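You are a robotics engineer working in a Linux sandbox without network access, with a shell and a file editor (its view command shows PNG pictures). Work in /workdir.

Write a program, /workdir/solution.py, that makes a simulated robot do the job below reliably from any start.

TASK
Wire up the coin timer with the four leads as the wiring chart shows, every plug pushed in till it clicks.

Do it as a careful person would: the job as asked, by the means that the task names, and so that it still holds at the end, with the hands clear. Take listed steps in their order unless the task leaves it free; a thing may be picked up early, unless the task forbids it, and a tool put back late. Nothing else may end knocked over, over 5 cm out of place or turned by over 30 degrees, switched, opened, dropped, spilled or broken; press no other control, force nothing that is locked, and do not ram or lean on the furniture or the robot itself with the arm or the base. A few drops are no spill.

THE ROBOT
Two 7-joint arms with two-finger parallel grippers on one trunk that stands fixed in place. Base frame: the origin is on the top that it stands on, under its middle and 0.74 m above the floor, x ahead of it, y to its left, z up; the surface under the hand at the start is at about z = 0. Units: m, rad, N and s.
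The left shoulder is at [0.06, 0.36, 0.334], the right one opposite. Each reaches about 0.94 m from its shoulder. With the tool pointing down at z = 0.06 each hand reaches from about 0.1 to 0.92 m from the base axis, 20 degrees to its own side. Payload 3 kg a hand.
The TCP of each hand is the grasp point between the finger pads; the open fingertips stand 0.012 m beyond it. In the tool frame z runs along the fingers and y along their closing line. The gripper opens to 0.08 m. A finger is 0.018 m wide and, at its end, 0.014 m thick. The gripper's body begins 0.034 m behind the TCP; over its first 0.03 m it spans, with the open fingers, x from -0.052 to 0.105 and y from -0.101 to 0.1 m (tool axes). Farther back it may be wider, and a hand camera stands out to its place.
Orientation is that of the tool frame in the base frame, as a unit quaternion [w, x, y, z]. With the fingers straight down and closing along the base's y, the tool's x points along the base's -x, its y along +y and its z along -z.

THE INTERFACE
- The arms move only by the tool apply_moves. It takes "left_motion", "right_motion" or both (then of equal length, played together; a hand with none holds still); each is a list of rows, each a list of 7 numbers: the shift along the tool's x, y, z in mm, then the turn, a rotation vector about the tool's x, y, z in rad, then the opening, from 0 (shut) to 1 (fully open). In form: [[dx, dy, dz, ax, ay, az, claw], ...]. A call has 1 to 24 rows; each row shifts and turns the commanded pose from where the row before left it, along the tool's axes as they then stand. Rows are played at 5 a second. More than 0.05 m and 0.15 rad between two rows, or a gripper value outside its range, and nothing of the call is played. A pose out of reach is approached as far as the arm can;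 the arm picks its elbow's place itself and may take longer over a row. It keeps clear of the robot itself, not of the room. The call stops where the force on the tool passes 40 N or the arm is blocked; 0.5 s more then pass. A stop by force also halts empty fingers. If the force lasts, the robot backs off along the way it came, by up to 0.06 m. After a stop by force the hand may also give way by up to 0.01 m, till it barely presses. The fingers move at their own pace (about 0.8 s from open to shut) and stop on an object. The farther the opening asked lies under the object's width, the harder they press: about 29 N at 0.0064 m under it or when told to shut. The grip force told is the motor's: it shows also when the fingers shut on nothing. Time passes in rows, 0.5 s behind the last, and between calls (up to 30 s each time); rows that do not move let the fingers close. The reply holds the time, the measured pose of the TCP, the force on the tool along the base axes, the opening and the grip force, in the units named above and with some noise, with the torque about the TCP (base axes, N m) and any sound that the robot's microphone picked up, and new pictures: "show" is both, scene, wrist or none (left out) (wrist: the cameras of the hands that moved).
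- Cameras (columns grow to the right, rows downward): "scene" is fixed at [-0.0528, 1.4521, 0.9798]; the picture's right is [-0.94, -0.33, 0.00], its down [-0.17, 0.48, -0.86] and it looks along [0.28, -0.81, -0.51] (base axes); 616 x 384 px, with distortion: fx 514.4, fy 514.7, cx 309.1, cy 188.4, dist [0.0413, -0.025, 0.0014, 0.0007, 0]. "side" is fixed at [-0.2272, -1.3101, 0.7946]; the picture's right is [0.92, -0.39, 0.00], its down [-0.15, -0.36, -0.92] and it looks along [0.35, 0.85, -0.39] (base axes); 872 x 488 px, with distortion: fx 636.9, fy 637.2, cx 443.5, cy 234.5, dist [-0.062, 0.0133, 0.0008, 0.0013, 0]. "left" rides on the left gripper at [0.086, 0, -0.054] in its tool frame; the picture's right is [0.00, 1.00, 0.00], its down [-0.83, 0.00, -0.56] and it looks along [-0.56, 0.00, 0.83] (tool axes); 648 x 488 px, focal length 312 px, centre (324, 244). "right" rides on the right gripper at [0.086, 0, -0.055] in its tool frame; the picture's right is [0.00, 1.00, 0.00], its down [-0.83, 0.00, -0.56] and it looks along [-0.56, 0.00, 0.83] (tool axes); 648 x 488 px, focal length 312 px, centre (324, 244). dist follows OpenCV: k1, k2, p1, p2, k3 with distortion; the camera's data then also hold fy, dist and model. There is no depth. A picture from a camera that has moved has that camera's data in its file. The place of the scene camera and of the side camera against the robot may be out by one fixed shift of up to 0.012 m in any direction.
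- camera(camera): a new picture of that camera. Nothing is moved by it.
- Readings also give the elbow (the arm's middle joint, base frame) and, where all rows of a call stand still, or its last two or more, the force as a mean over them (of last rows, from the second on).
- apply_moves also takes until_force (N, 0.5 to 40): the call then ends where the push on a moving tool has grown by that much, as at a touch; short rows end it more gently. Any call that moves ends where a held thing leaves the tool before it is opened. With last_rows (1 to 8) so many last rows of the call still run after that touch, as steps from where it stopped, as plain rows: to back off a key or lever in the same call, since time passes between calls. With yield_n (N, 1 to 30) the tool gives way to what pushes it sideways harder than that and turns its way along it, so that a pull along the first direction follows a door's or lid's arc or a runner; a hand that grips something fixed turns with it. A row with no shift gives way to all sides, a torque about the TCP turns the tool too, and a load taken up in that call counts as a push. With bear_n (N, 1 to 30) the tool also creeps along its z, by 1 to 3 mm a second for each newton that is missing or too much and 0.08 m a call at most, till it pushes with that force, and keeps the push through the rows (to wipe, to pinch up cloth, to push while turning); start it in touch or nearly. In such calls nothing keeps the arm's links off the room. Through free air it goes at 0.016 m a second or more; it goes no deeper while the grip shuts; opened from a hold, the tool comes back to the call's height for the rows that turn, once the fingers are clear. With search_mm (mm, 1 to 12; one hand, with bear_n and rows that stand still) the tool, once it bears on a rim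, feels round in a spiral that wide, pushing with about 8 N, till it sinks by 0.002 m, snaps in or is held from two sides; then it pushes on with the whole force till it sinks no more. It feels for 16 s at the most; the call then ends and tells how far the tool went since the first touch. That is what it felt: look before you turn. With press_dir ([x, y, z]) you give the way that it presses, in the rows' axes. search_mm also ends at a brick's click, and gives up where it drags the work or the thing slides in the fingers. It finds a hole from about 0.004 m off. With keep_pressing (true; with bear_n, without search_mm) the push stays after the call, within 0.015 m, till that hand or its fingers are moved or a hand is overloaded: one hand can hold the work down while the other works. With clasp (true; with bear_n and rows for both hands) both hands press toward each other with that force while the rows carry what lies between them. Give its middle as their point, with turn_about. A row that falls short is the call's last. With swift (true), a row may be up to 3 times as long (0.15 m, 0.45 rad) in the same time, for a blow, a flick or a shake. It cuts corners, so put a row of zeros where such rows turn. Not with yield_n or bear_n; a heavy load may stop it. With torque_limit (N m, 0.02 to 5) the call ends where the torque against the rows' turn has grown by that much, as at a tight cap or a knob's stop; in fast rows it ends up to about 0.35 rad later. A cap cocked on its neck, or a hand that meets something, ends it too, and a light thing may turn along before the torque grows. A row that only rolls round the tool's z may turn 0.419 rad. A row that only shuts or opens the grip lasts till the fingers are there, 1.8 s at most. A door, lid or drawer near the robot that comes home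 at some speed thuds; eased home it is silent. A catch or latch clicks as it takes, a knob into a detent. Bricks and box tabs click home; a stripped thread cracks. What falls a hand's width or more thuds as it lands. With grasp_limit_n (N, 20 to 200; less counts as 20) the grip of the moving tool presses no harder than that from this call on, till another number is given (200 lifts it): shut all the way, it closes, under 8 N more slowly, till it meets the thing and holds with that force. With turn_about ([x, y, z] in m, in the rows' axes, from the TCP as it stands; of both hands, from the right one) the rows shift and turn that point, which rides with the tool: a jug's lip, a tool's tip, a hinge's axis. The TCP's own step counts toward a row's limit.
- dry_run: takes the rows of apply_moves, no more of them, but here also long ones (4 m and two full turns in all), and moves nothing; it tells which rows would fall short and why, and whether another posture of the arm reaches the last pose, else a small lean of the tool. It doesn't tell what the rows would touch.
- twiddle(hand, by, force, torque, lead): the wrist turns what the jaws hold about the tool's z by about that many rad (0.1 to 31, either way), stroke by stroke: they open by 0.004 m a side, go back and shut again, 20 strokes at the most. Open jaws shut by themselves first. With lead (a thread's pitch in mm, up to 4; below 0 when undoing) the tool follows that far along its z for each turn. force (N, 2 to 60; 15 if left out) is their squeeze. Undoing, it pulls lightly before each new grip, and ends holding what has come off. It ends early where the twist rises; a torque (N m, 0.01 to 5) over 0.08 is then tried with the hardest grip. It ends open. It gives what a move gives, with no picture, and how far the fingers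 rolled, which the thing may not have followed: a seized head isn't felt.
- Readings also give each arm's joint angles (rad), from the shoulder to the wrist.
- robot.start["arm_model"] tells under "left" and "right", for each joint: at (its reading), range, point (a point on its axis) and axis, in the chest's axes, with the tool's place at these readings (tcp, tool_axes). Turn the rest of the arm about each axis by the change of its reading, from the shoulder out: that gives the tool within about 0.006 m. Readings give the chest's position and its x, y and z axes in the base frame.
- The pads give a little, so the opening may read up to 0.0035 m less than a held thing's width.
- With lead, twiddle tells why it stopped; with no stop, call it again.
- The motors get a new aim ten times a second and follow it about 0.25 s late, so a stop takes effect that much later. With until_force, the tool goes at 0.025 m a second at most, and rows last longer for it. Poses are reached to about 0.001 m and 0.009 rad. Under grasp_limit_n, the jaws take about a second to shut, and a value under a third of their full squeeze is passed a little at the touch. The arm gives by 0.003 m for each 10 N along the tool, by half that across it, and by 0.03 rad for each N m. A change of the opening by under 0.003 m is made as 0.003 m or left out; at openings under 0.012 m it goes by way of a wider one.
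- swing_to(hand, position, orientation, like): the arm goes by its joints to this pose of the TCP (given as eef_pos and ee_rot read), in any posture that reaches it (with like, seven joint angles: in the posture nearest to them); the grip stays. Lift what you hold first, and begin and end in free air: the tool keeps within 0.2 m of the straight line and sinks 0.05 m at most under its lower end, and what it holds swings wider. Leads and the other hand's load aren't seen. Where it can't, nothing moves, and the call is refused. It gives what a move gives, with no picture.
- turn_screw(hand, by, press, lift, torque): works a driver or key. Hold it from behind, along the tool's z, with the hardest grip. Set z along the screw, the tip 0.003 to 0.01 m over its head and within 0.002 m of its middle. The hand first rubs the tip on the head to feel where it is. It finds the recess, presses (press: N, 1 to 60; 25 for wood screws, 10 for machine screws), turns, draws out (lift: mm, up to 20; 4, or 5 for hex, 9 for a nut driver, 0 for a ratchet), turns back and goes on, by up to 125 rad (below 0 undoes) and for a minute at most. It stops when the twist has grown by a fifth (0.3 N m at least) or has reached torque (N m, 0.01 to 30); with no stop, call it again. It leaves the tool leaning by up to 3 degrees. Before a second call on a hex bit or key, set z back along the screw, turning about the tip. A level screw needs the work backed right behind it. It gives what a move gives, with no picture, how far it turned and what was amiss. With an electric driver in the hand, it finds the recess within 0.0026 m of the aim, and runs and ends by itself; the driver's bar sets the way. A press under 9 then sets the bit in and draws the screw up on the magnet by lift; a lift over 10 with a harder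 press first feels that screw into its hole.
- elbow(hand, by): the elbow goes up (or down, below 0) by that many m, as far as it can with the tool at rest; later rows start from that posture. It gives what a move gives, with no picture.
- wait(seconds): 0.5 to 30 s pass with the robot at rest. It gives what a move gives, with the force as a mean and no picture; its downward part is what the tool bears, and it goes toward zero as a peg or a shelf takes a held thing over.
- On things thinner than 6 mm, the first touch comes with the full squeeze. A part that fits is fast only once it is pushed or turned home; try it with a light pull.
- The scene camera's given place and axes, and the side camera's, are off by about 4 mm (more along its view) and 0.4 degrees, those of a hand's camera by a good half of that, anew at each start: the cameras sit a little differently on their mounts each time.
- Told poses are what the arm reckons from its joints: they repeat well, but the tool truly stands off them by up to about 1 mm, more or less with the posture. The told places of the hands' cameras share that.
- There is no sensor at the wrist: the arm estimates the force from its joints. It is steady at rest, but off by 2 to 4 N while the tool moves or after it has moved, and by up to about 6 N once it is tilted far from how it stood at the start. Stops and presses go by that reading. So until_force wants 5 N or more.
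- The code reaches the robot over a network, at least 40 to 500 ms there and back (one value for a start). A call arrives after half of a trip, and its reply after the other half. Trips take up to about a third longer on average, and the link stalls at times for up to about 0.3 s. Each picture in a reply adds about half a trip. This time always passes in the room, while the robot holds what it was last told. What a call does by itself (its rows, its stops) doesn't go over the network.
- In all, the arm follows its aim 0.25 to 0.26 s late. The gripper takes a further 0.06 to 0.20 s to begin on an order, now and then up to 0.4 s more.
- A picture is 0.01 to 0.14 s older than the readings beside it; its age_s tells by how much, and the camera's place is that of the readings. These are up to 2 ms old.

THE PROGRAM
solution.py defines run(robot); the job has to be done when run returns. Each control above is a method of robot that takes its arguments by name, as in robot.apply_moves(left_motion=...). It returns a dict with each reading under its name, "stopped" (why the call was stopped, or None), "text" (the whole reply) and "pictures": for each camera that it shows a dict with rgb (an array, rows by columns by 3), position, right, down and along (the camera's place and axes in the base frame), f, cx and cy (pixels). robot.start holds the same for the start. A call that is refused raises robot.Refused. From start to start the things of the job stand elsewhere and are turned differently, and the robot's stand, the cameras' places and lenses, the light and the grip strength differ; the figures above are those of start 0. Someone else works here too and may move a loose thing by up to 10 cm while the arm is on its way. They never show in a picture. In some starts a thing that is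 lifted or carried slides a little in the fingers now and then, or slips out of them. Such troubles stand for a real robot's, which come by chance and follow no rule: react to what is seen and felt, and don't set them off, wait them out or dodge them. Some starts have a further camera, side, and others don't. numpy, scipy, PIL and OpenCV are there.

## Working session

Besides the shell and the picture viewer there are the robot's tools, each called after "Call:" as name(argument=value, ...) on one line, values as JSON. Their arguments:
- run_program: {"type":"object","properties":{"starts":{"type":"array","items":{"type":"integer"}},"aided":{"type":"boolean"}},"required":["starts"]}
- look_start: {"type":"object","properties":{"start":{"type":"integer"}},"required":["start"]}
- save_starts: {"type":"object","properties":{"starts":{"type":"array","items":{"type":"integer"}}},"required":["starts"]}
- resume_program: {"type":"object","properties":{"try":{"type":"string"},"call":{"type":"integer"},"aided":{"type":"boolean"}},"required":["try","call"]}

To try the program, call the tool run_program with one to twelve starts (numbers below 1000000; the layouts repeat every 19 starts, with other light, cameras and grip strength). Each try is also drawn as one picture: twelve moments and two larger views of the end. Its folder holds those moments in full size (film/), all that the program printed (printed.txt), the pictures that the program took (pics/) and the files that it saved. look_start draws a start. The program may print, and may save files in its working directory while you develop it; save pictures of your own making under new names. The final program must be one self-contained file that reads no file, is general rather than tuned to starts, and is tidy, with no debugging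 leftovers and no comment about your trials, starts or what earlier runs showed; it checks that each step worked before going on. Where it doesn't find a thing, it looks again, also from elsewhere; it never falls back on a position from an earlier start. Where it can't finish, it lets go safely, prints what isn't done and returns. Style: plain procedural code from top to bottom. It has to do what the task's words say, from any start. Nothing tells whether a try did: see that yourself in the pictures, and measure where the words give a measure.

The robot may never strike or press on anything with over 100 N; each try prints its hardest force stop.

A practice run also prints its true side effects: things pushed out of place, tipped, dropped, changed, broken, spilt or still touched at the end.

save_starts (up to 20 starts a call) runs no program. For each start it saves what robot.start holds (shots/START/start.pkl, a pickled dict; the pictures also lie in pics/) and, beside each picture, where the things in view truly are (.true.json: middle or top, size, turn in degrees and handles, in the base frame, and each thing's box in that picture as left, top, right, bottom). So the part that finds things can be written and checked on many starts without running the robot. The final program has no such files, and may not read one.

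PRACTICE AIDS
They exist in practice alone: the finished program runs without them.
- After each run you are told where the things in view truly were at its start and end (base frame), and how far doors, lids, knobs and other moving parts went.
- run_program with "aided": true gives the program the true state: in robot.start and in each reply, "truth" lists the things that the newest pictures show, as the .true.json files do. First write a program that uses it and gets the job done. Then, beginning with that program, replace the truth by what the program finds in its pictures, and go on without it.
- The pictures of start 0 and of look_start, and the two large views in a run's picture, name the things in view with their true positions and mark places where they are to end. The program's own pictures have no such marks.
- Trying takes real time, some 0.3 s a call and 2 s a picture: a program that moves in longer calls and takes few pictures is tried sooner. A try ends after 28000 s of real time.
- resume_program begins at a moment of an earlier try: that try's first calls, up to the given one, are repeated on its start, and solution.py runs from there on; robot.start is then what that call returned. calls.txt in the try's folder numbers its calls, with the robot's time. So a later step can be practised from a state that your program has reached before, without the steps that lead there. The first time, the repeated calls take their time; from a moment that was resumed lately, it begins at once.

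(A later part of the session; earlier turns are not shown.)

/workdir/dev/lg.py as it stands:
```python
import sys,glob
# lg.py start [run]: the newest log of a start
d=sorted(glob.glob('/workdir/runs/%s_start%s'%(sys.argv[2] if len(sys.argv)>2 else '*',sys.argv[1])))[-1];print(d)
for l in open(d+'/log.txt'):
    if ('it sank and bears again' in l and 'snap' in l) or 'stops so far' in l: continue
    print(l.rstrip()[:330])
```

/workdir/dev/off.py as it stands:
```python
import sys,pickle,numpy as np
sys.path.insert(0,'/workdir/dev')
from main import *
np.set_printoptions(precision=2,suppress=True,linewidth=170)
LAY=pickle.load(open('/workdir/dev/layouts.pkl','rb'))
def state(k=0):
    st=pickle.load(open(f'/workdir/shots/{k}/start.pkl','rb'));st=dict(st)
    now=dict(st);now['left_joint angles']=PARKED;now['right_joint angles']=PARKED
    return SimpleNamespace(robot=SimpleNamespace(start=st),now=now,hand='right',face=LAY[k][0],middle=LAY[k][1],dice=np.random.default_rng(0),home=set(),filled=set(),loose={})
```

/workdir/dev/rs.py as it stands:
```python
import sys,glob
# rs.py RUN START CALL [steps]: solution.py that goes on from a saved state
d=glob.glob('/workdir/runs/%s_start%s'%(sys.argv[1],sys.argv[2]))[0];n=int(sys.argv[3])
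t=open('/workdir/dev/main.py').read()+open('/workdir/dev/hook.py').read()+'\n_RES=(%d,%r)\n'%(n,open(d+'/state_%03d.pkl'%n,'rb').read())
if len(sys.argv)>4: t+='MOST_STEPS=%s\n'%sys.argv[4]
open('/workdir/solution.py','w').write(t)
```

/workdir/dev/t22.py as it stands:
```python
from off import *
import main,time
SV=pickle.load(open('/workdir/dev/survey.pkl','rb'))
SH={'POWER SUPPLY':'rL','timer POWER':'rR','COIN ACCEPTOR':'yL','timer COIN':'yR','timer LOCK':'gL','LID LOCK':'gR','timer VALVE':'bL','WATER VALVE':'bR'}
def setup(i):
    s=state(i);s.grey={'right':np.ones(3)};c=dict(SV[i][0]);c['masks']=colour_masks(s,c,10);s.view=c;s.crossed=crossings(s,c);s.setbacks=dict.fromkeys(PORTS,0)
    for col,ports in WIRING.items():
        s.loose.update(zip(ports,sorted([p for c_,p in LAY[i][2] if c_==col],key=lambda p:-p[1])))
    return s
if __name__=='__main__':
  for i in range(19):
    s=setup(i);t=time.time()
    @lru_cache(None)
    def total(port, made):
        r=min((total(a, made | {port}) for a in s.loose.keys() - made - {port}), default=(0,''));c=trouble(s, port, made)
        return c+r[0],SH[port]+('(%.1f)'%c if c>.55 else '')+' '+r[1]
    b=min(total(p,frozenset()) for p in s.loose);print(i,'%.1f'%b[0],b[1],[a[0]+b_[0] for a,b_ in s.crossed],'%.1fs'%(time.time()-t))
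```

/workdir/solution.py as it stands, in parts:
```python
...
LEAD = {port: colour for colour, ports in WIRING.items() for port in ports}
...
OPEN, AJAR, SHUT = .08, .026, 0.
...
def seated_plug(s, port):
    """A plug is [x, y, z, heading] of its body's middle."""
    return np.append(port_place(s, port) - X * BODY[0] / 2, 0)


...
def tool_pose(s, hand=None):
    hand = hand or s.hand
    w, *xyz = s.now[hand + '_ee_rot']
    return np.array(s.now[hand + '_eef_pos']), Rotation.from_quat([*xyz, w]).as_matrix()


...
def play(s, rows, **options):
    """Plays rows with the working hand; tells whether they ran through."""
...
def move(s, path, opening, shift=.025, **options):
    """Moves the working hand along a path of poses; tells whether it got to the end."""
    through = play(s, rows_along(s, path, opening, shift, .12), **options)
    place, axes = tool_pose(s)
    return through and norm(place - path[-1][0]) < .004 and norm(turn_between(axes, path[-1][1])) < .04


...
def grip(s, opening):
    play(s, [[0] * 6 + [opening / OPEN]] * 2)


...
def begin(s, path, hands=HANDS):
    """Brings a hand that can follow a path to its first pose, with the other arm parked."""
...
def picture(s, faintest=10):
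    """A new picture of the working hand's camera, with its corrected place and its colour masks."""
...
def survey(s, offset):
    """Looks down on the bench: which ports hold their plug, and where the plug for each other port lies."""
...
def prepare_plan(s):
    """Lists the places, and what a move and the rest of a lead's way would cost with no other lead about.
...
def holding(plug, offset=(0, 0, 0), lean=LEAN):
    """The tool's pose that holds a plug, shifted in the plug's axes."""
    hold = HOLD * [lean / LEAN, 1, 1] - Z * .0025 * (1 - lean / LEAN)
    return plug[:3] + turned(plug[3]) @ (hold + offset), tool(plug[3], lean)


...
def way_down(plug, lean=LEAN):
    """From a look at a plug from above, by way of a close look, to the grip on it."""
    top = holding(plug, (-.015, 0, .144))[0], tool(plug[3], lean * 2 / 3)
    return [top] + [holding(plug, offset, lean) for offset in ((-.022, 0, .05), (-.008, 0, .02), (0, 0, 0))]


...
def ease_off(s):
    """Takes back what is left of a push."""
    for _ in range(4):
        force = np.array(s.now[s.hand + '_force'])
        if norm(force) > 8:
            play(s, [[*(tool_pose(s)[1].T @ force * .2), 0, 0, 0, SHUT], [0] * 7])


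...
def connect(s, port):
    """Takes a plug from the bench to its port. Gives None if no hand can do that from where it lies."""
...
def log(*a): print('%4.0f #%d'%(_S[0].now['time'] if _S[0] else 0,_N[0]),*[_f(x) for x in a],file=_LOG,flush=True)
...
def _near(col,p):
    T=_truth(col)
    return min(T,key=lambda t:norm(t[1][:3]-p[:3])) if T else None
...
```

```bash
cd /workdir/dev; python lg.py 1 017
```

```text
/workdir/runs/017_start1
  25 #14 rig 440.5 90.0 [0.7 -1.0 0.8] [-4.0 -1.3 4.4]
  35 #16 SURVEY@14 home 0 rL[45 158 -26] rR[98 51 -25] yL[106 -219 -31] yR[166 -322 -31] gL[33 211 -28] gR[92 106 -28] bL[72 -5 0] bR[70 -125 1] g>r
  35 #16   plan 16.9 bL(75,-50) yL(150,38) bR bL yR gR gL(150,-62) rL rR yL gL
  54 #24   pick bL r sk0 l10 sh [72 -5 0] w 15.2 err [2.1 -0.5 -0.0] -1
  61 #26   ! apply  row 3 (right hand): FORCE  (0 0.6 0.8)
  64 #27 BODY bL [75 -50 12] True
  70 #31 SURVEY@27 home 0 rL[45 158 -26] rR[98 51 -25] yL[106 -219 -30] yR[165 -322 -30] gL[33 211 -27] gR[91 106 -28] bL[75 -49 -3] bR[71 -126 4] g>r
  70 #31   plan 15.7 bR bL gR gL(50,12) rR gL yL(150,50) yR rL yL
 104 #45   pick bR l sk0 l30 [72 -126 4] w 15.2 err [0.7 0.3 0.0] 0
 118 #50   ! apply  row 4 (left hand): FORCE  (-1.4 1.4 1.6)
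 124 #51   push True [-0.9 -0.0 1.0] ih (0.3 0.3) true [-0.9 0.2 0.1] 90 0 port [0.0 2.0 -0.3] 0.684 F [-0.9 0.8 0.0]
 131 #56 SURVEY@52 home 1 rL[45 160 -25] rR[99 52 -26] yL[107 -218 -31] yR[167 -322 -31] gL[34 214 -28] gR[92 108 -28] bL[73 -52 32] b>y g>r
 131 #56   plan 14.5 gR(150,-50) rR gL bL gR yL(150,50) yR rL yL
 163 #69   pick gR r sk0 l10 sh [92 105 -29] w 15.2 err [2.3 -0.4 -0.0] 0
 178 #72 BODY gR [150 -50 -30] True
 185 #76 SURVEY@72 home 1 rL[44 159 -25] rR[98 51 -26] yL[106 -219 -31] yR[166 -322 -31] gL[36 200 14] gR[148 -49 -51] bL[72 -53 31] b>y g>r
 185 #76   plan 14.4 bL gL(100,138) rR rL gL gR yL(150,50) yR yL
 208 #86   pick bL r sk0 l30 [73 -53 32] w 15.2 err [1.6 0.2 0.0] 0
 217 #91   ! apply  row 5 (right hand): FORCE  (-0.2 1 0.4)
 223 #92   push True [0.2 -0.6 0.1] ih (0.3 0.3) true [-2.6 0.6 0.0] 90 0 port [0.0 0.8 0.3] 0.446 F [-0.6 1.2 -1.0]
 224 #94   ! apply   right hand out of reach, approached as far as the arm can: row 9 (row 9: joint 5, 6 at its end (1 is at the shoulder); s (1.2 1.3 -1.3)
 227 #94   move short [-0.4 -1.1 -14.8] 0.0106
 236 #99 SURVEY@93 home 2 rL[44 158 -26] rR[98 51 -26] yL[106 -219 -31] yR[166 -322 -31] gL[36 200 14] gR[148 -49 -51] b>y g>r
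 236 #99   plan 13.9 gL(100,138) rR rL gL gR yL(150,50) yR yL
 254 #107   pick gL r sk0 l30 sh [37 200 14] w 15.2 err [2.1 -0.6 -0.0] 0
 262 #109   ! apply  row 3 (right hand): FORCE  (0.6 2.1 0.4)
 266 #110 BODY gL [100 138 12] True
 272 #114 SURVEY@110 home 2 rL[44 159 -25] rR[97 51 -26] yL[106 -219 -32] yR[166 -322 -31] gL[100 137 6] gR[148 -48 -40] b>y g>r
 272 #114   plan 12.6 gL(150,25) rR gL gR yL(150,50) yR rL yL
 288 #121   pick gL r sk0 l10 sh [99 137 5] w 15.2 err [3.5 -0.0 -0.0] 0
 298 #123   ! apply  row 3 (right hand): FORCE  (-0.2 0.7 0.6)
 302 #124 BODY gL [150 25 12] True
 308 #128 SURVEY@124 home 2 rL[45 159 -24] rR[98 51 -26] yL[106 -219 -31] yR[166 -322 -31] gL[152 27 -2] gR[151 -54 5] b>y
 308 #128   plan 11.5 rR gL gR yL(150,50) yR rL yL
 325 #136   pick rR r sk0 l30 [99 50 -26] w 15.2 err [1.3 0.2 0.0] 0
 336 #141   ! apply  row 6 (right hand): FORCE  (-1.8 2.1 -0.4)
 343 #142   push True [-0.7 -0.1 0.2] ih (0.3 0.3) true [-0.7 0.8 0.5] 90 0 port [0.0 -0.8 0.3] 0.488 F [-1.1 0.5 -0.9]
 351 #147 SURVEY@143 home 3 rL[44 158 -23] yL[106 -219 -31] yR[166 -322 -31] gL[152 27 -2] gR[151 -54 6] b>y
 351 #147   plan 10.5 rL gL gR yL(150,50) yR yL
 368 #155   pick rL r sk0 l30 [45 158 -23] w 15.2 err [1.9 -0.1 0.0] 1
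 381 #160   ! apply  row 5 (right hand): FORCE  (-1.3 -0.1 -0.8)
 383 #161   ! apply srch  : [0.0042, -0.0005, 0.0031] (-6.8 3.4 -6.7)
 406 #165   push True [0.7 -0.7 1.6] ih (0.812 0.092) true [-2.3 0.5 -0.3] 93 0 port [0.0 -1.7 0.3] 0.348 F [-6.0 3.3 -2.0]
 413 #169 SURVEY@166 home 4 yL[106 -219 -31] yR[166 -322 -31] gL[152 27 -2] gR[152 -54 5] b>y
 413 #169   plan 9.5 gL gR yL(150,50) yR yL
 429 #177   pick gL r sk0 l30 [152 27 -2] w 15.2 err [2.0 -0.3 0.0] 0
 450 #186   push True [-0.4 -0.2 -0.1] ih (0.834 1.04) true [-0.7 0.6 0.6] 90 0 port [0.0 -0.5 -1.0] 0.459 F [-3.9 3.6 -0.7]
 458 #191 SURVEY@187 home 5 yL[106 -219 -31] yR[166 -322 -31] gR[132 -75 -25] b>y
 458 #191   plan 11.6 gR(100,-162) gR yL(150,50) yR yL
 486 #200 CABLE gR r [100 -162 -28] True w 25.9
 493 #204 SURVEY@200 home 5 yL[106 -219 -31] yR[166 -322 -31] gR[99 -164 -29] g>b b>y
 493 #204   plan 8.5 gR yL(150,50) yR yL
 509 #212   pick gR r sk0 l30 [100 -163 -28] w 15.2 err [0.6 -0.7 0.0] -1
 519 #217   ! apply  row 6 (right hand): FORCE  (4.1 0.9 -2)
 529 #218   push True [-1.7 -0.2 -1.0] ih (-0.162 1.31) true [0.0 -0.1 1.2] 88 -1 port [0.0 1.0 0.5] 0.484 F [-1.2 0.2 -0.5]
 537 #223 SURVEY@219 home 6 yL[106 -219 -31] yR[166 -322 -31] g>b b>y
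 537 #223   plan 7.5 yL(150,50) yR yL
 537 #223 CABLE yL r [150 50 30] None w 26.3
 552 #231   pick yL r sk0 l10 sh [107 -220 -31] w 15.2 err [1.0 -1.5 -0.0] -1
 571 #234 BODY yL [150 50 30] True
 576 #237 SURVEY@234 home 6 yL[138 58 56] yR[141 -344 -83] g>y b>y
 576 #237    odd (b [17 -263 -4] z42 90 14) (y [141 57 54] z10 77 25)
 576 #237   plan 10.9 yL(150,50) yR yL
 602 #246 CABLE yL r [150 50 30] True w 25.5
 606 #249 SURVEY@246 home 6 yL[145 38 3] yR[85 -227 -40] y>b g>b r>y
 606 #249    odd (b [17 -264 -4] z42 90 14) (y [148 39 1] z9 82 21)
 606 #249   plan 7.4 yR(100,-38) yL(100,138) yL yR
 606 #249 CABLE yR r [100 -38 -12] None w 25.5
 640 #262   pick yR l sk0 l10 sh [86 -228 -40] w 16.3 err [1.0 0.0 -0.0] 0
 644 #263   laydown
 658 #267 BODY yR [100 -38 -12] True
 664 #271 SURVEY@267 home 6 yL[146 45 -9] yR[101 -38 19] g>b y>g
 664 #271    odd (b [18 -265 -2] z43 88 18) (y [148 44 -12] z8 85 18)
 664 #271   plan 2.0 yL yR
 695 #285   pick yL r sk0 l30 [148 44 -7] w 15.2 err [0.7 0.5 -0.3] 5
 720 #295   push True [-0.7 -0.3 1.6] ih (-0.826 1.48) true [-0.3 0.2 0.3] 85 1 port [0.0 -1.2 -1.3] 0.461 F [-3.5 3.9 -1.2]
 728 #300 SURVEY@296 home 7 yR[90 -47 -12] g>b y>g y>r
 728 #300    odd (b [18 -265 -2] z43 88 18) (y [92 -47 -12] z8 88 17)
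 728 #300   plan 4.6 yR(50,-25) yR
 755 #310 CABLE yR r [50 -25 -12] True w 25.5
 761 #313 SURVEY@310 home 7 yR[48 -25 -11] g>b y>g y>r
 761 #313    odd (b [18 -265 -2] z43 88 18) (y [51 -24 -11] z8 86 17)
 761 #313   plan 1.0 yR
 776 #321   pick yR r sk0 l30 [51 -25 -11] w 15.2 err [0.6 -0.7 -0.7] 0
 790 #327   push True [-1.3 0.1 2.2] ih (0.834 1.04) true [-0.3 -0.0 -0.1] 86 -1 port [0.0 0.0 -0.3] 0.514 F [-2.3 1.8 1.1]
 798 #332 SURVEY@328 home 8 g>b y>g y>r
 798 #332    odd (b [18 -265 -2] z43 88 18)
 798 #332 END real 1.44e+03 cpu 50.4
```

```bash
cd /workdir/dev; python lg.py 0 017
```

```text
/workdir/runs/017_start0
  20 #14 rig 440.5 90.5 [2.8 -3.0 0.3] [-0.4 0.3 2.6]
  29 #16 SURVEY@14 home 0 rL[40 45 -8] rR[55 -75 -8] yL[81 -211 6] yR[65 -330 5] gL[79 306 12] gR[59 186 11] bL[64 -19 10] bR[42 -137 10] b>r
  29 #16   plan 17.5 bR bL(150,-188) rR(75,-25) gR gL(100,-75) rL rR gL yL(75,-88) yL yR bL
  50 #26   pick bR r sk0 l30 [43 -137 11] w 15 err [0.5 0.4 0.0] 0
  62 #31   ! apply  row 5 (right hand): FORCE  (0.8 1 0.3)
  76 #32   push True [-0.3 0.3 2.6] ih (0.5 0.5) true [0.0 0.3 0.7] 90 0 port [0.0 1.5 -0.5] 0.65 F [-0.6 -1.1 -0.9]
  86 #39 SURVEY@33 home 1 rL[41 45 -8] rR[54 -75 -7] yL[80 -212 4] yR[64 -331 5] gL[80 306 12] gR[59 186 10] bL[61 -25 33] b>y
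  86 #39   plan 15.6 gR(75,-162) gL(100,25) rL(75,163) rR bL gL rL yL(150,50) yR yL gR
 100 #46   pick gR r sk0 l10 sh [61 185 10] w 15 err [1.0 0.3 -0.0] 1
 122 #50 BODY gR [75 -162 -30] True
 128 #54 SURVEY@50 home 1 rL[40 45 -8] rR[54 -75 -8] yL[80 -212 5] yR[64 -331 5] gL[98 170 62] gR[74 -161 -36] bL[61 -25 34] g>r b>y
 128 #54   plan 13.9 bL(150,-188) gL(100,-12) rL(75,163) rR gL rL yL(75,-88) yL yR gR bL
 156 #67   pick bL l sk0 l30 sh [64 -25 34] w 15 err [-0.1 0.4 -0.0] 0
 168 #69   ! apply  row 3 (left hand): FORCE  (1.3 0.6 2.4)
 169 #69   laydown
 181 #73 BODY bL [150 -188 12] True
 188 #77 SURVEY@73 home 1 rL[42 47 -6] rR[56 -72 -8] yL[81 -209 5] yR[65 -326 5] gL[129 72 46] gR[120 -187 -30] bL[42 -111 9] g>r b>y
 188 #77    odd (b [45 -114 8] z8 84 19)
 188 #77   plan 17.0 rL rR(50,125) bL gR(100,-162) gL gR yL(150,50) yR rR yL
 220 #92   pick rL r sk0 l30 [44 45 -6] w 15 err [-0.1 0.1 0.0] 0
 236 #97   ! apply  row 5 (right hand): FORCE  (0.7 0.9 0.6)
 238 #98   ! apply srch row 5 (right hand): it sank and bears again, or is held from two sides : [0.003, -0.0001, 0.004] (-0.8 -0.7 -1.3)
 258 #103   push True [0.7 0.4 -1.6] ih (-0.444 -0.804) true [0.8 -0.6 0.6] 90 0 port [0.0 -3.0 -0.8] 0.423 F [-5.4 3.7 1.7]
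 262 #105   move short [3.4 -2.5 -2.0] 0.0123
 264 #107 SURVEY@104 home 2 rR[69 -26 -52] yL[80 -212 5] yR[64 -331 5] gL[132 77 29] gR[120 -191 -30] bL[41 -114 8] b>y r>g g>b
 264 #107    odd (b [45 -114 8] z8 84 19)
 264 #107   plan 15.2 rR(50,125) gL(125,-50) rR bL yL(150,50) yR yL gR gL
 278 #115   pick rR r sk12 l30 sh [67 -27 -40] w 15 err [0.5 0.1 -0.0] 0
 292 #118 BODY rR [50 125 -12] True
 297 #122 SURVEY@118 home 2 rR[49 127 -11] yL[80 -212 5] yR[64 -331 4] gL[131 77 29] gR[119 -191 -30] bL[41 -114 8] b>y g>b
 297 #122    odd (b [45 -114 8] z8 84 19)
 297 #122   plan 14.2 gL(125,-50) rR bL yL(150,50) yR yL gR gL
 312 #130   pick gL r sk0 l10 sh [132 76 29] w 15 err [1.6 -0.9 -0.0] 0
 324 #133 BODY gL [125 -50 12] True
 330 #137 SURVEY@133 home 2 rR[48 127 -10] yL[80 -212 5] yR[64 -331 5] gL[125 -49 4] gR[121 -190 -21] bL[41 -114 9] b>y g>b
 330 #137    odd (b [45 -114 8] z8 84 19)
 330 #137   plan 13.3 rR bL yL(150,50) yR yL gR gL
 345 #145   pick rR r sk0 l30 [52 126 -12] w 15 err [0.7 -0.2 0.0] 0
 361 #154   push True [-0.8 0.4 0.9] ih (0.3 0.3) true [-1.1 -0.4 -0.3] 90 0 port [0.0 -1.5 -0.8] 0.818 F [-2.8 2.4 -0.7]
 368 #159 SURVEY@155 home 3 yL[80 -212 5] yR[65 -331 6] gL[124 -49 4] gR[121 -190 -22] bL[41 -114 8] b>y g>b
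 368 #159    odd (b [45 -114 8] z8 84 19)
 368 #159   plan 12.4 bL yL(150,50) yR yL gR gL
 386 #169   pick bL r sk0 l30 [43 -113 8] w 15.4 err [1.9 0.4 -1.0] 0
 395 #174   ! apply  row 5 (right hand): FORCE  (-2.2 -0.8 1.8)
 400 #175   push True [-1.1 0.1 1.1] ih (0.1 0.1) true [-0.9 0.4 0.5] 85 -1 port [0.0 0.5 -0.8] 0.784 F [0.1 0.6 -0.6]
 407 #180 SURVEY@176 home 4 yL[81 -212 6] yR[64 -331 6] gL[125 -49 4] gR[120 -191 -20] b>y g>b
 407 #180   plan 19.7 gR(100,-138) yL(125,0) gR yL yR(100,0) yR gL(100,38) gL
 428 #191   pick gR l sk0 l10 None w 26.2 (g [121 -190 -17] z7 90 14)
 428 #191 BODY gR [100 -138 -12] False
 434 #195 SURVEY@191 home 4 yL[81 -208 6] yR[66 -327 6] gL[126 -48 4] gR[121 -187 -18] b>y g>b
 434 #195   plan 15.5 gR(75,-150) yL(125,50) gR yR yL gL(100,38) gL
 458 #205 CABLE gR l [75 -150 -12] True w 25.5
 463 #208 SURVEY@205 home 4 yL[81 -208 6] yR[66 -327 5] gL[126 -45 -6] gR[74 -142 -4] b>y g>b
 463 #208    odd (g [74 -144 -6] z8 86 17)
 463 #208   plan 12.5 yL(125,50) gR yR yL gL(100,38) gL
 476 #216   pick yL l sk0 l10 sh [83 -210 8] w 15 err [-1.2 0.8 1.0] 1
 492 #218   ! apply  row 3 (left hand): FORCE  (1.9 1.9 2)
 494 #219 BODY yL [125 50 30] True
 501 #223 SURVEY@219 home 4 yL[122 54 40] yR[58 -263 -47] gL[125 -44 -6] gR[88 -106 15] y>b g>b y>g
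 501 #223    odd (g [89 -109 14] z8 86 17) (y [123 50 39] z8 87 17)
 501 #223   plan 17.6 yR(50,-25) yL(100,138) gL(100,38) gL gR(100,-138) yR gR yL
 511 #229   ! apply  row 7 (left hand): FORCE  (3.5 -0.4 3.6)
 528 #232   ! apply  row 3 (left hand): FORCE  (1.6 -0.3 4.4)
 531 #233 CABLE yR l [50 -25 -12] True w 26.2
 537 #237 SURVEY@233 home 4 yL[119 61 8] yR[113 -93 9] gL[125 -44 -5] gR[89 -106 14] y>b g>b y>g
 537 #237    odd (g [90 -109 14] z8 87 17) (y [114 -96 7] z8 84 19)
 537 #237   plan 17.8 yL(100,138) yR(100,0) gR(100,-138) yR gL(100,38) gL yL gR
 572 #252   ! apply  row 3 (right hand): FORCE  (-1.5 -2.1 1.9)
 575 #253 CABLE yL r [100 138 14] True w 25.5
 580 #256 SURVEY@253 home 4 yL[100 139 8] yR[108 -86 -22] gL[124 -48 -6] gR[88 -110 14] g>b y>r
 580 #256    odd (g [90 -109 14] z8 87 17) (y [102 138 7] z8 86 17) (y [110 -84 -22] z9 82 21)
 580 #256   plan 12.1 yR(100,-12) yR gR gL(100,25) gL yL
 580 #256 CABLE yR r [100 -12 -12] None w 25.9
 588 #263   ! apply  row 7 (right hand): FORCE  (0.1 0.1 0.4)
 591 #263   pick yR r sk0 l10 sh None w 25.9 (y [110 -84 -22] z9 82 21)
 591 #263 BODY yR [100 -12 -12] False
 596 #266 SURVEY@263 home 4 yL[100 140 7] yR[107 -86 -22] gL[123 -47 -6] gR[89 -109 15] g>b y>r
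 596 #266    odd (g [90 -109 14] z8 87 17) (y [102 138 7] z8 86 17) (y [110 -84 -22] z8 83 19)
 596 #266   plan 13.3 yR(100,-12) yR gL(100,25) gL gR yL
 596 #266 CABLE yR r [100 -12 -12] None w 25.9
 605 #272   pick yR r sk0 l30 sh None w 25.9 (y [110 -84 -22] z8 83 19)
 605 #272 BODY yR [100 -12 -12] False
 609 #275 SURVEY@272 home 4 yL[99 139 7] yR[106 -86 -23] gL[123 -47 -6] gR[87 -109 15] g>b y>r
 609 #275    odd (g [90 -109 14] z8 87 17) (y [102 138 7] z8 86 17) (y [110 -84 -22] z8 83 19)
 609 #275   plan 14.0 yR(100,-12) yR gL(100,25) gL yL gR
 609 #275 CABLE yR r [100 -12 -12] None w 25.9
 619 #282   ! apply  row 7 (right hand): FORCE  (-1.2 2 1.3)
 622 #282   pick yR r sk0 l10 sh None w 25.9 (y [110 -84 -22] z8 83 19)
 622 #282 BODY yR [100 -12 -12] False
 627 #286 SURVEY@282 home 4 yL[100 140 7] yR[107 -85 -22] gL[122 -48 -6] gR[88 -109 15] y>r
 627 #286    odd (g [90 -109 14] z8 87 17) (y [102 138 7] z8 86 17) (y [110 -84 -22] z8 84 19)
 627 #286   plan 14.6 yR(100,-12) yR gR gL(100,25) gL yL
 627 #286 CABLE yR r [100 -12 -12] None w 25.9
 636 #293   ! apply  row 7 (right hand): FORCE  (0.5 -0.4 1.6)
 639 #293   pick yR r sk0 l10 sh None w 25.9 (y [110 -84 -22] z8 84 19)
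 639 #293 BODY yR [100 -12 -12] False
 644 #297 SURVEY@293 home 4 yL[100 139 8] yR[106 -87 -24] gL[123 -48 -6] gR[88 -110 15] y>b g>b y>r
 644 #297    odd (g [90 -109 15] z8 87 17) (y [102 138 7] z8 86 17) (y [110 -84 -23] z8 83 19)
 644 #297   plan 14.4 yR(100,-12) yR gL(100,25) gL gR yL
 644 #297 CABLE yR r [100 -12 -12] None w 25.9
 654 #304   ! apply  row 7 (right hand): FORCE  (-0.5 1.2 1.8)
 656 #304   pick yR r sk0 l10 sh None w 25.9 (y [110 -84 -23] z8 83 19)
 656 #304 BODY yR [100 -12 -12] False
 662 #308 SURVEY@304 home 4 yL[100 140 8] yR[108 -86 -24] gL[122 -48 -6] gR[89 -110 14] g>b y>r
 662 #308    odd (g [90 -109 15] z8 87 17) (y [102 138 7] z8 86 17) (y [110 -84 -23] z8 84 19)
 662 #308   plan 15.2 yR(100,-12) yR gL(100,25) gL yL gR
 662 #308 CABLE yR r [100 -12 -12] None w 25.9
 671 #315   ! apply  row 7 (right hand): FORCE  (1.2 -0.4 1.8)
 673 #315   pick yR r sk0 l10 sh None w 25.9 (y [110 -84 -23] z8 84 19)
 673 #315 BODY yR [100 -12 -12] False
 679 #319 SURVEY@315 home 4 yL[100 140 8] yR[107 -86 -23] gL[121 -49 -6] gR[88 -110 14] y>r
 679 #319    odd (g [90 -109 15] z8 87 17) (y [102 138 7] z8 86 17) (y [110 -84 -23] z8 84 19)
 679 #319   plan 15.8 yR(100,-12) yR gL(100,25) gL gR yL
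 679 #319 CABLE yR r [100 -12 -12] None w 25.9
 688 #326   ! apply  row 7 (right hand): FORCE  (-0.8 -0.6 0.6)
 690 #326   pick yR r sk0 l10 sh None w 25.9 (y [110 -84 -23] z8 84 19)
 690 #326 BODY yR [100 -12 -12] False
 695 #329 SURVEY@326 home 4 yL[100 140 7] yR[107 -86 -24] gL[121 -49 -6] gR[88 -110 15] y>r
 695 #329    odd (g [90 -109 15] z8 87 17) (y [102 138 7] z8 86 17) (y [110 -84 -23] z8 84 19)
 695 #329   plan 16.8 yR(100,-12) yR gL(100,25) gL gR yL
 695 #329 CABLE yR r [100 -12 -12] None w 25.9
 705 #336   ! apply  row 7 (right hand): FORCE  (-0.7 -1.3 1.9)
 707 #336   pick yR r sk0 l10 sh None w 25.9 (y [110 -84 -23] z8 84 19)
 707 #336 BODY yR [100 -12 -12] False
 713 #340 SURVEY@336 home 4 yL[100 140 7] yR[107 -86 -24] gL[121 -49 -6] gR[88 -110 15] g>b y>r
 713 #340    odd (g [90 -109 15] z8 87 17) (y [102 138 7] z8 86 17) (y [110 -84 -24] z8 84 19)
 713 #340   plan 17.3 yR(100,-12) yR gL(100,25) gL gR yL
 713 #340 CABLE yR r [100 -12 -12] None w 25.9
 722 #347   ! apply  row 7 (right hand): FORCE  (0.4 0.4 0.8)
 724 #347   pick yR r sk0 l10 sh None w 25.9 (y [110 -84 -24] z8 84 19)
 724 #347 BODY yR [100 -12 -12] False
 729 #350 SURVEY@347 home 4 yL[100 139 7] yR[106 -86 -24] gL[121 -49 -6] gR[88 -110 16] g>b y>r
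 729 #350    odd (g [90 -109 15] z8 87 17) (y [102 138 7] z8 86 17) (y [110 -84 -24] z8 84 19)
 729 #350   plan 18.1 yR(100,-12) yR gL(100,25) gL gR yL
 729 #350 CABLE yR r [100 -12 -12] None w 25.9
 738 #356   pick yR r sk0 l10 sh None w 25.9 (y [110 -84 -24] z8 84 19)
 738 #356 BODY yR [100 -12 -12] False
 743 #359 SURVEY@356 home 4 yL[100 140 8] yR[107 -85 -24] gL[121 -49 -6] gR[88 -110 15] g>b y>r
 743 #359    odd (g [90 -109 15] z8 87 17) (y [102 138 7] z8 86 17) (y [110 -84 -24] z8 84 19)
 743 #359   plan 18.6 yR(100,-12) yR gL(100,25) gL gR yL
 743 #359 CABLE yR r [100 -12 -12] None w 25.9
 752 #366   ! apply  row 7 (right hand): FORCE  (-0.7 0.9 0.3)
 754 #366   pick yR r sk0 l10 sh None w 25.9 (y [110 -84 -24] z8 84 19)
 754 #366 BODY yR [100 -12 -12] False
 758 #368 END real 1.39e+03 cpu 61.5
```

```bash
cd /workdir/dev; cat sv.py; python sv.py 0 017 8 9
```

```text
import sys,glob,pickle,cv2,numpy as np
sys.path.insert(0,'/workdir/dev')
from main import *
# sv.py START [RUN] [first] [count]: top views of the surveys
def loadpk(f):
    D=pickle.load(open(f,'rb'));D['cam']['rgb']=cv2.imdecode(D['cam']['png'],1)[...,::-1].copy();return D
if __name__=='__main__':
    d=sorted(glob.glob('/workdir/runs/%s_start%s'%(sys.argv[2] if len(sys.argv)>2 else '*',sys.argv[1])))[-1];ims=[]
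    a=int(sys.argv[3]) if len(sys.argv)>3 else 0;n=int(sys.argv[4]) if len(sys.argv)>4 else 15
    for f in sorted(glob.glob(d+'/survey_*.pkl'))[a:a+n]:
        D=loadpk(f);c=D['cam'];k=.0018
        P=grid(np.arange(D['face']+.02,D['face']-.33,-k),D['middle']+np.arange(.4,-.4,-k),[.005])[:,:,0]
        im=sample(c,c['rgb'],P)[...,::-1].copy();cv2.putText(im,f[-7:-4],(3,188),0,.6,(255,255,255),2)
        for p in D['loose'].values():
            q=lambda v:(int((D['middle']+.4-v[1])/k),int((D['face']+.02-v[0])/k));cv2.line(im,q(p),q(p[:3]+turned(p[3])@X*.03),(255,255,255),1)
        ims.append(im)
    while len(ims)%3: ims.append(ims[0]*0)
    cv2.imwrite('/workdir/dev/s.png',np.vstack([np.hstack(ims[r:r+3]) for r in range(0,len(ims),3)]))
```

View /workdir/dev/s.png

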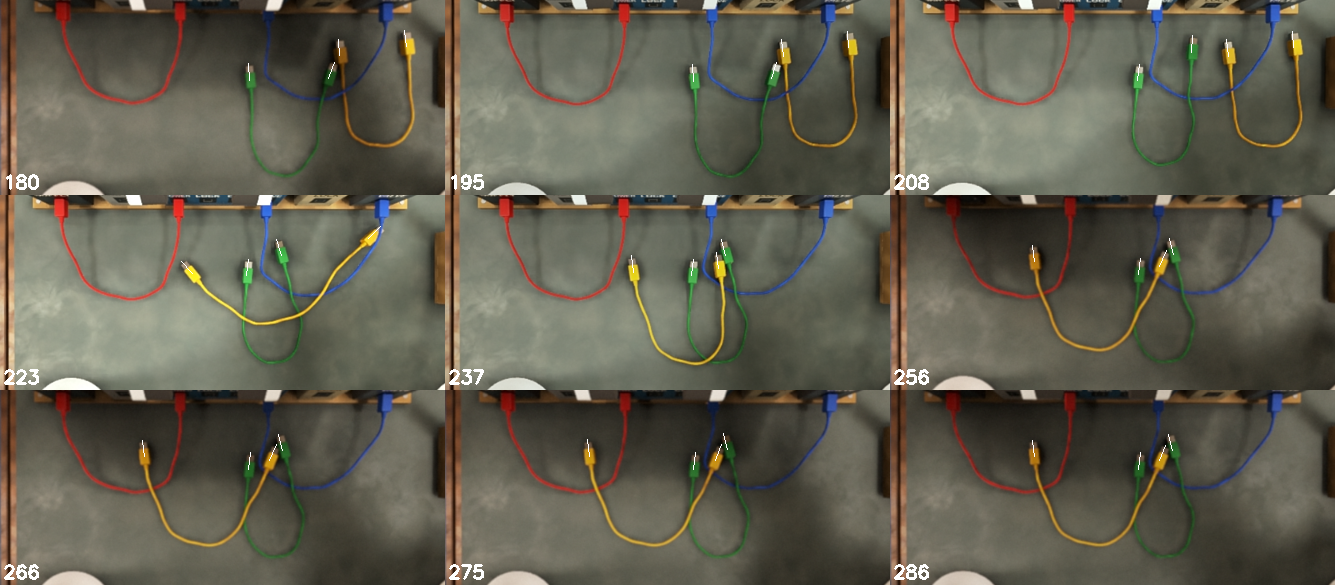

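View /workdir/runs/017_start1/film.png

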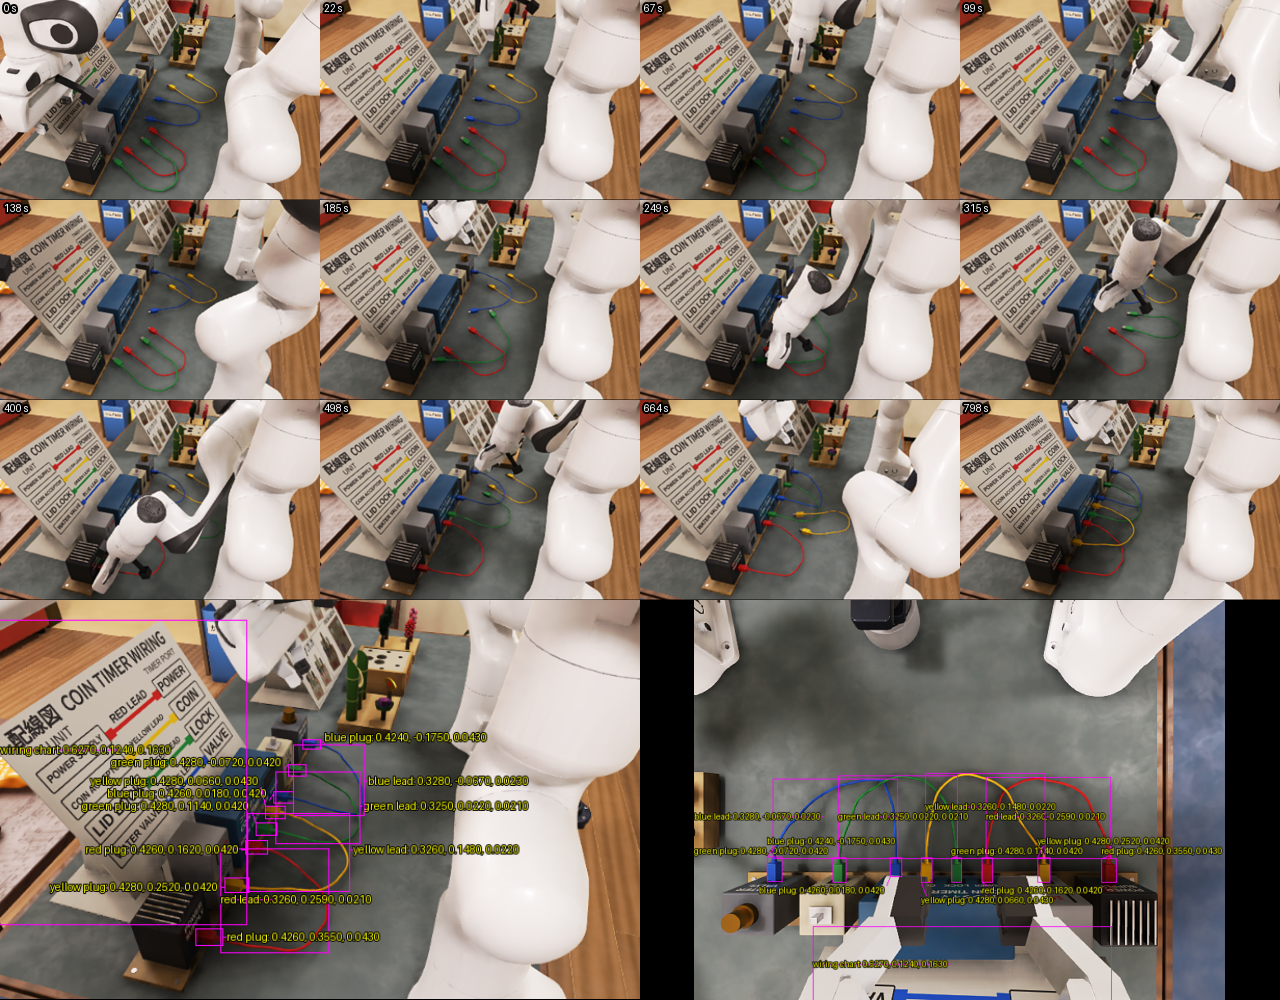

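```bash
cd /workdir/dev; wc -l sim.py; head -c 3500 sim.py; echo; ls /workdir/runs | tr '\n' ' '; grep -l -i "pop" /workdir/runs/*/log.txt /workdir/runs/*/printed.txt 2>/dev/null; sed -n 155,166p /workdir/runs/017_start1/calls.txt | cut -c1-250
```

```text
27 sim.py
# a stand-in robot that only moves, for checking the arm planning
from off import *
from t22 import setup,SH
import main,time
class Fake:
    class Refused(Exception): pass
    def __init__(o,s): o.s=s;o.start=s.robot.start
    def put(o,hand,j):
        n=dict(o.s.now);P,R,_,_=arm_shape(o.s,hand,np.array([j]));n[hand+'_joint angles']=list(j);n[hand+'_eef_pos']=P[0];n[hand+'_ee_rot']=np.roll(Rotation.from_matrix(R[0]).as_quat(),1);n['stopped']=None;return n
    def swing_to(o,hand,position,orientation,like): o.hops+=1;return o.put(hand,like)
    def dry_run(o,**k): return {'text':''}
    hops=0
sw=main.swing;FAIL=[0]
def swing(s,g,p=None):
    r=sw(s,g,p);FAIL[0]+=not r;return r
main.swing=swing
if __name__=='__main__':
  for i in map(int,sys.argv[1:]):
    s=setup(i);s.robot=Fake(s);o=[];t=time.time();FAIL[0]=0
    for h in('left','right'): s.now=s.robot.put(h,PARKED)
    for port in PORTS:
        ok=begin(s,[(np.array([s.face-.09,s.middle+.03,.36]),tool(0,-34))],[s.hand])
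        g=seated_plug(s,port);ds=detours(s,port)
        lead=SH[port] in('rL','yL','gR','bR')
        skew,way=begin_with_plug(s,port,[d+way_in(g)+[holding(g)] for d in (ds if lead else [[]])])
        o.append(SH[port]+':'+('--' if way is None else s.hand[0]+('%+d'%skew if skew else '')+('^%d'%(way[0][0][2]*100) if len(ds)>1 and lead else ''))+'!'*(not ok))
    print(i,*o,'fail',FAIL[0],'hops',s.robot.hops,'%.0fs'%(time.time()-t),flush=True)

002_start0 003_start0 003_start1 003_start10 003_start11 003_start2 003_start3 003_start4 003_start5 003_start6 003_start7 003_start8 003_start9 004_start12 004_start13 004_start14 004_start15 004_start16 004_start17 004_start18 005_start0 006_start0 007_start0 008_start0 009_start0 010_start0 011_start0 012_start0 013_start0 014_start0 014_start1 014_start2 014_start6 015_start0 015_start1 015_start5 015_start8 016_start17 016_start5 017_start0 017_start1 /workdir/runs/015_start0/log.txt
/workdir/runs/015_start8/log.txt
155 368.2 s apply_moves
156 375.9 s apply_moves
157 378.5 s apply_moves
158 378.8 s camera
159 380.6 s apply_moves
160 382.6 s apply_moves
161 400.0 s apply_moves
162 402.4 s apply_moves
163 403.6 s apply_moves
164 404.9 s apply_moves
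165 406.1 s apply_moves
166 408.0 s apply_moves
```

```bash
cd /workdir/runs; grep -h -i -B6 -A3 "pop" */printed.txt */log.txt 2>/dev/null | cut -c1-220 | head -70; grep -n -i "stop" 017_start1/calls.txt | cut -c1-200 | head -20
```

```text
 128 #60   ! apply srch row 5 (right hand): it sank and bears again, or is held from two sides : [0.0098, -0.0006, 0.0036] heard: snap (0.7 -1.4 0.3)
 133 #60   push True [0.4 0.5 3.0] inhand 2.29 true [-1.6 0.2 0.5] 90 0 port [0.0 -2.2 -0.8] 0.421
 139 #64 SURVEY@61 home 2 rR[1 287 1] yL[80 -211 4] yR[64 -332 5] gR[78 306 11] bL[0 -291 -2] b>r r>g MISSING:gL
 139 #64    odd (g [61 185 9] z7 90 14) (r [80 -16 -76] z7 90 14) (b [72 27 55] z9 83 20)
 139 #64 CONNECT rR None
 144 #66   aside [91 269 53] [170 88 -0]
 153 #71   ! apply  row 2 (right hand): FORCE heard: pop (-0.5 0.1 -0.3)
 157 #73 SHIFT rR r True
 162 #76 SURVEY@73 home 1 rL[27 308 30] rR[77 -18 -85] yL[81 -210 7] yR[64 -332 6] gL[78 306 10] gR[59 187 11] bL[1 -291 -3] b>r r>g
 162 #76    odd (r [31 304 32] z8 84 19) (b [72 27 55] z9 83 20)
--
 671 #303   !dry rt: row 13, 14, 15, 16 (row 13: the arm would meet the robot's body; short by 0.021 m and 0.0 rad; anothe
 673 #305   !dry rt: row 13, 14, 15, 16 (row 13: the arm would meet the robot's body; short by 0.022 m and 0.0 rad; no cle
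 676 #308   !dry rt: row 13, 14, 15, 16 (row 13: the arm would meet the robot's body; short by 0.024 m and 0.0 rad; anothe
 684 #313   !dry rt: row 11, 12, 13, 14 (row 11: the arm would meet the other arm; short by 0.012 m and 0.0 rad; no clear 
 689 #316   aside [146 -25 -3] [130 163 -0]
 696 #320   ! apply  row 1 (right hand): the force on the tool passed its limit at 40 N (the readings are from after the  stops so far: 1, the hardest at 40 N (0.9 -1.6 0.7)
 698 #321   ! apply   heard: pop stops so far: 1, the hardest at 40 N (1.4 -1.7 1)
 710 #322   ! apply   stops so far: 1, the hardest at 40 N (1.3 -2.3 -0.3)
 713 #323   ! apply   stops so far: 1, the hardest at 40 N (1.2 -2.4 -0.5)
 714 #323 SHIFT yL r True
```

```bash
cd /workdir/dev; python lg.py 1 015 | grep -v '!dry' | awk '{n=substr($2,2)+0; if(n>=225) print}' | cut -c1-230 | head -50; ls ../runs/015_start1/state_*
```

```text
 598 #231   aside [47 -178 -0] [134 38 -0]
 604 #233 SHIFT gL r False
 611 #237 SURVEY@233 home 4 yL[113 153 37] yR[54 -26 12] gL[32 -38 6] bL[2 -291 -2] y>r
 611 #237    odd (b [103 -57 -5] z9 82 20) (y [50 -23 -167] z8 95 19) (y [110 157 -143] z7 90 14)
 611 #237 SHIFT gL r None
 611 #237 SHIFT yR r None
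 611 #237 CONNECT bL None
 636 #244   aside [83 -274 -26] [170 -87 -0]
 642 #246 SHIFT bL l False
 648 #250 SURVEY@246 home 4 yL[114 156 39] yR[54 -25 11] gL[2 -178 -1] bL[1 -290 -2] y>r
 648 #250    odd (g [33 -37 8] z7 90 14) (b [103 -57 -5] z9 82 20) (y [50 -23 -167] z8 95 19) (y [110 157 -143] z7 90 14)
 659 #254   aside [199 -55 -34] [170 0 -0]
 681 #261 SHIFT yR l True
 686 #264 SURVEY@261 home 4 yL[126 131 27] yR[27 13 16] gL[2 -178 -1] bL[1 -289 0] y>r b>g
 686 #264    odd (g [32 -33 -2] z7 90 14) (b [73 -21 5] z8 86 17) (y [24 14 -162] z10 100 22) (y [122 131 -156] z7 90 14)
 702 #272   pick yR l skew0 [28 13 19] w 15.2 err [-4.3 0.8 -1.0] -179
 728 #279   push False [-4.6 0.3 4.6] inhand 4.92 true [5.4 0.5 0.9] 100 -179 port [0.0 0.3 -1.0] 0.506
 728 #280     after [4.1 -0.5 -0.9] 95 179
 730 #281   move short [9.5 -0.5 -1.7] 0.0157
 732 #283   inhand None true [5.1 0.2 0.7] 100 -180 w 15.2
 732 #283   laydown
 746 #288 CONNECT yR False
 754 #293 SURVEY@288 home 4 yL[133 133 40] yR[87 -74 -2] gL[31 -33 -1] bL[1 -290 -2] y>r
 754 #293    odd (b [140 -93 -17] z8 84 19) (y [83 -74 179] z8 94 18) (y [128 134 -141] z7 90 14)
 761 #295   aside [75 -32 -1] [134 25 -0]
 783 #302 SHIFT gL l True
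 787 #304 END real 1.49e+03 cpu 62
../runs/015_start1/state_014.pkl
../runs/015_start1/state_037.pkl
../runs/015_start1/state_064.pkl
../runs/015_start1/state_085.pkl
../runs/015_start1/state_099.pkl
../runs/015_start1/state_118.pkl
../runs/015_start1/state_138.pkl
../runs/015_start1/state_152.pkl
../runs/015_start1/state_166.pkl
../runs/015_start1/state_193.pkl
../runs/015_start1/state_207.pkl
../runs/015_start1/state_219.pkl
../runs/015_start1/state_233.pkl
../runs/015_start1/state_246.pkl
../runs/015_start1/state_261.pkl
../runs/015_start1/state_288.pkl
```

```bash
cd /workdir/dev; cat > exp1.py <<'E'

def _exp(s):
    survey(s,np.zeros(3));size=globals()['_size'];size(s);prepare_plan(s)
    def rep(tag,port):
        picture(s);t=_near(LEAD[port],seated_plug(s,port));log(tag,'tcp',tool_pose(s)[0]-holding(seated_plug(s,port))[0],'plug',t[1][:3]-seated_plug(s,port)[:3],t[3],round(t[1][3]),'F',np.array(s.now[s.hand+'_force'])/1000)
    r=connect(s,'timer COIN');log('keyed test',r,len(s.home))
    for port in ('timer POWER','LID LOCK'):
        survey(s,np.zeros(3))
        seat=seated_plug(s,port)
        if port not in s.filled or not begin(s,way_down(seat)+[holding(seat,(-.035,0,0))]): log('no',port);continue
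        move(s,way_down(seat)[1:],AJAR,.01,until_force=8);rep('open',port);grip(s,SHUT);rep('grip',port)
        ax=tool_pose(s)[1];back=[*(ax.T@-X),0,0,0,0]
        for total in (3,5,12):
            for k in range(total):
                play(s,[back,[0]*7,[0]*7]);h=s.now.get('heard')
                if h or k>=total-2 or total==12: rep('pull %d %s'%(k+1,h),port)
                if h: break
            grip(s,AJAR);rep('released',port);move(s,[holding(seat,(-.002,0,0))],AJAR,.002);grip(s,SHUT)
            s.clicked=False;play(s,[[0]*7]*6,bear_n=27,press_dir=(ax.T@X).tolist());rep('pushed %s'%s.clicked,port);ease_off(s);rep('eased',port)
            grip(s,AJAR);move(s,[holding(seat)],AJAR,.002);grip(s,SHUT)
        grip(s,AJAR)
_size=size_up_reach
wire_up=_exp
E
python rs.py 015 1 288; cat exp1.py >> ../solution.py; python -m py_compile ../solution.py
```

```text
(no output)
```

Call:
resume_program(try="015_start1", call=288, aided=true)

```text
start 1: the program ran to its end; ended at 995 s after 174 calls; force stops 2, the hardest at 40 N; side effects: none; picture: runs/018_start1/film.png
truly, at the start (base frame, m): green lead middle [0.281, 0.301, 0.004]; green plug middle [0.407, 0.3, 0.007], turned -119.0 degrees; green plug middle [0.349, 0.195, 0.007], turned -119.0 degrees; red lead middle [0.27, 0.242, 0.003]; red plug middle [0.394, 0.248, 0.007], turned -116.0 degrees; red plug middle [0.341, 0.14, 0.007], turned -116.0 degrees; blue lead middle [0.26, 0.023, 0.003]; blue plug middle [0.368, 0.085, 0.007], turned -89.0 degrees; blue plug middle [0.37, -0.035, 0.007], turned -89.0 degrees; yellow lead middle [0.21, -0.127, 0.003]; yellow plug middle [0.336, -0.13, 0.007], turned -120.0 degrees; yellow plug middle [0.276, -0.234, 0.007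], turned -120.0 degrees; wiring chart middle [0.627, 0.124, 0.163], turned -92.0 degrees
truly, at the end (base frame, m): green lead middle [0.304, -0.013, 0.003]; green plug middle [0.411, 0.056, 0.007], turned -90.0 degrees; green plug middle [0.415, -0.077, 0.011], turned -85.0 degrees; red lead middle [0.319, 0.266, 0.012]; red plug middle [0.426, 0.355, 0.042], turned -90.0 degrees; red plug middle [0.417, 0.162, 0.01], turned -104.0 degrees; blue lead middle [0.308, -0.071, 0.019]; blue plug middle [0.379, 0.044, 0.013], turned -89.0 degrees; blue plug middle [0.426, -0.175, 0.042], turned -90.0 degrees; yellow lead middle [0.281, 0.088, 0.014]; yellow plug middle [0.428, 0.066, 0.042], turned 90.0 degrees; yellow plug middle [0.304, 0.223, 0.007], turned 133.0 degrees; tall bamboo middle [0.365, -0.33, 0.099], turned -55.0 degrees; wiring chart middle [0.627, 0.124, 0.163], turned -92.0 degrees; purple kale rosette middle [0.29, -0.345, 0.044], turned -90.0 degrees; short bamboo middle [0.365, -0.385, 0.069], turned -140.0 degrees
All four leads are plugged in.
```

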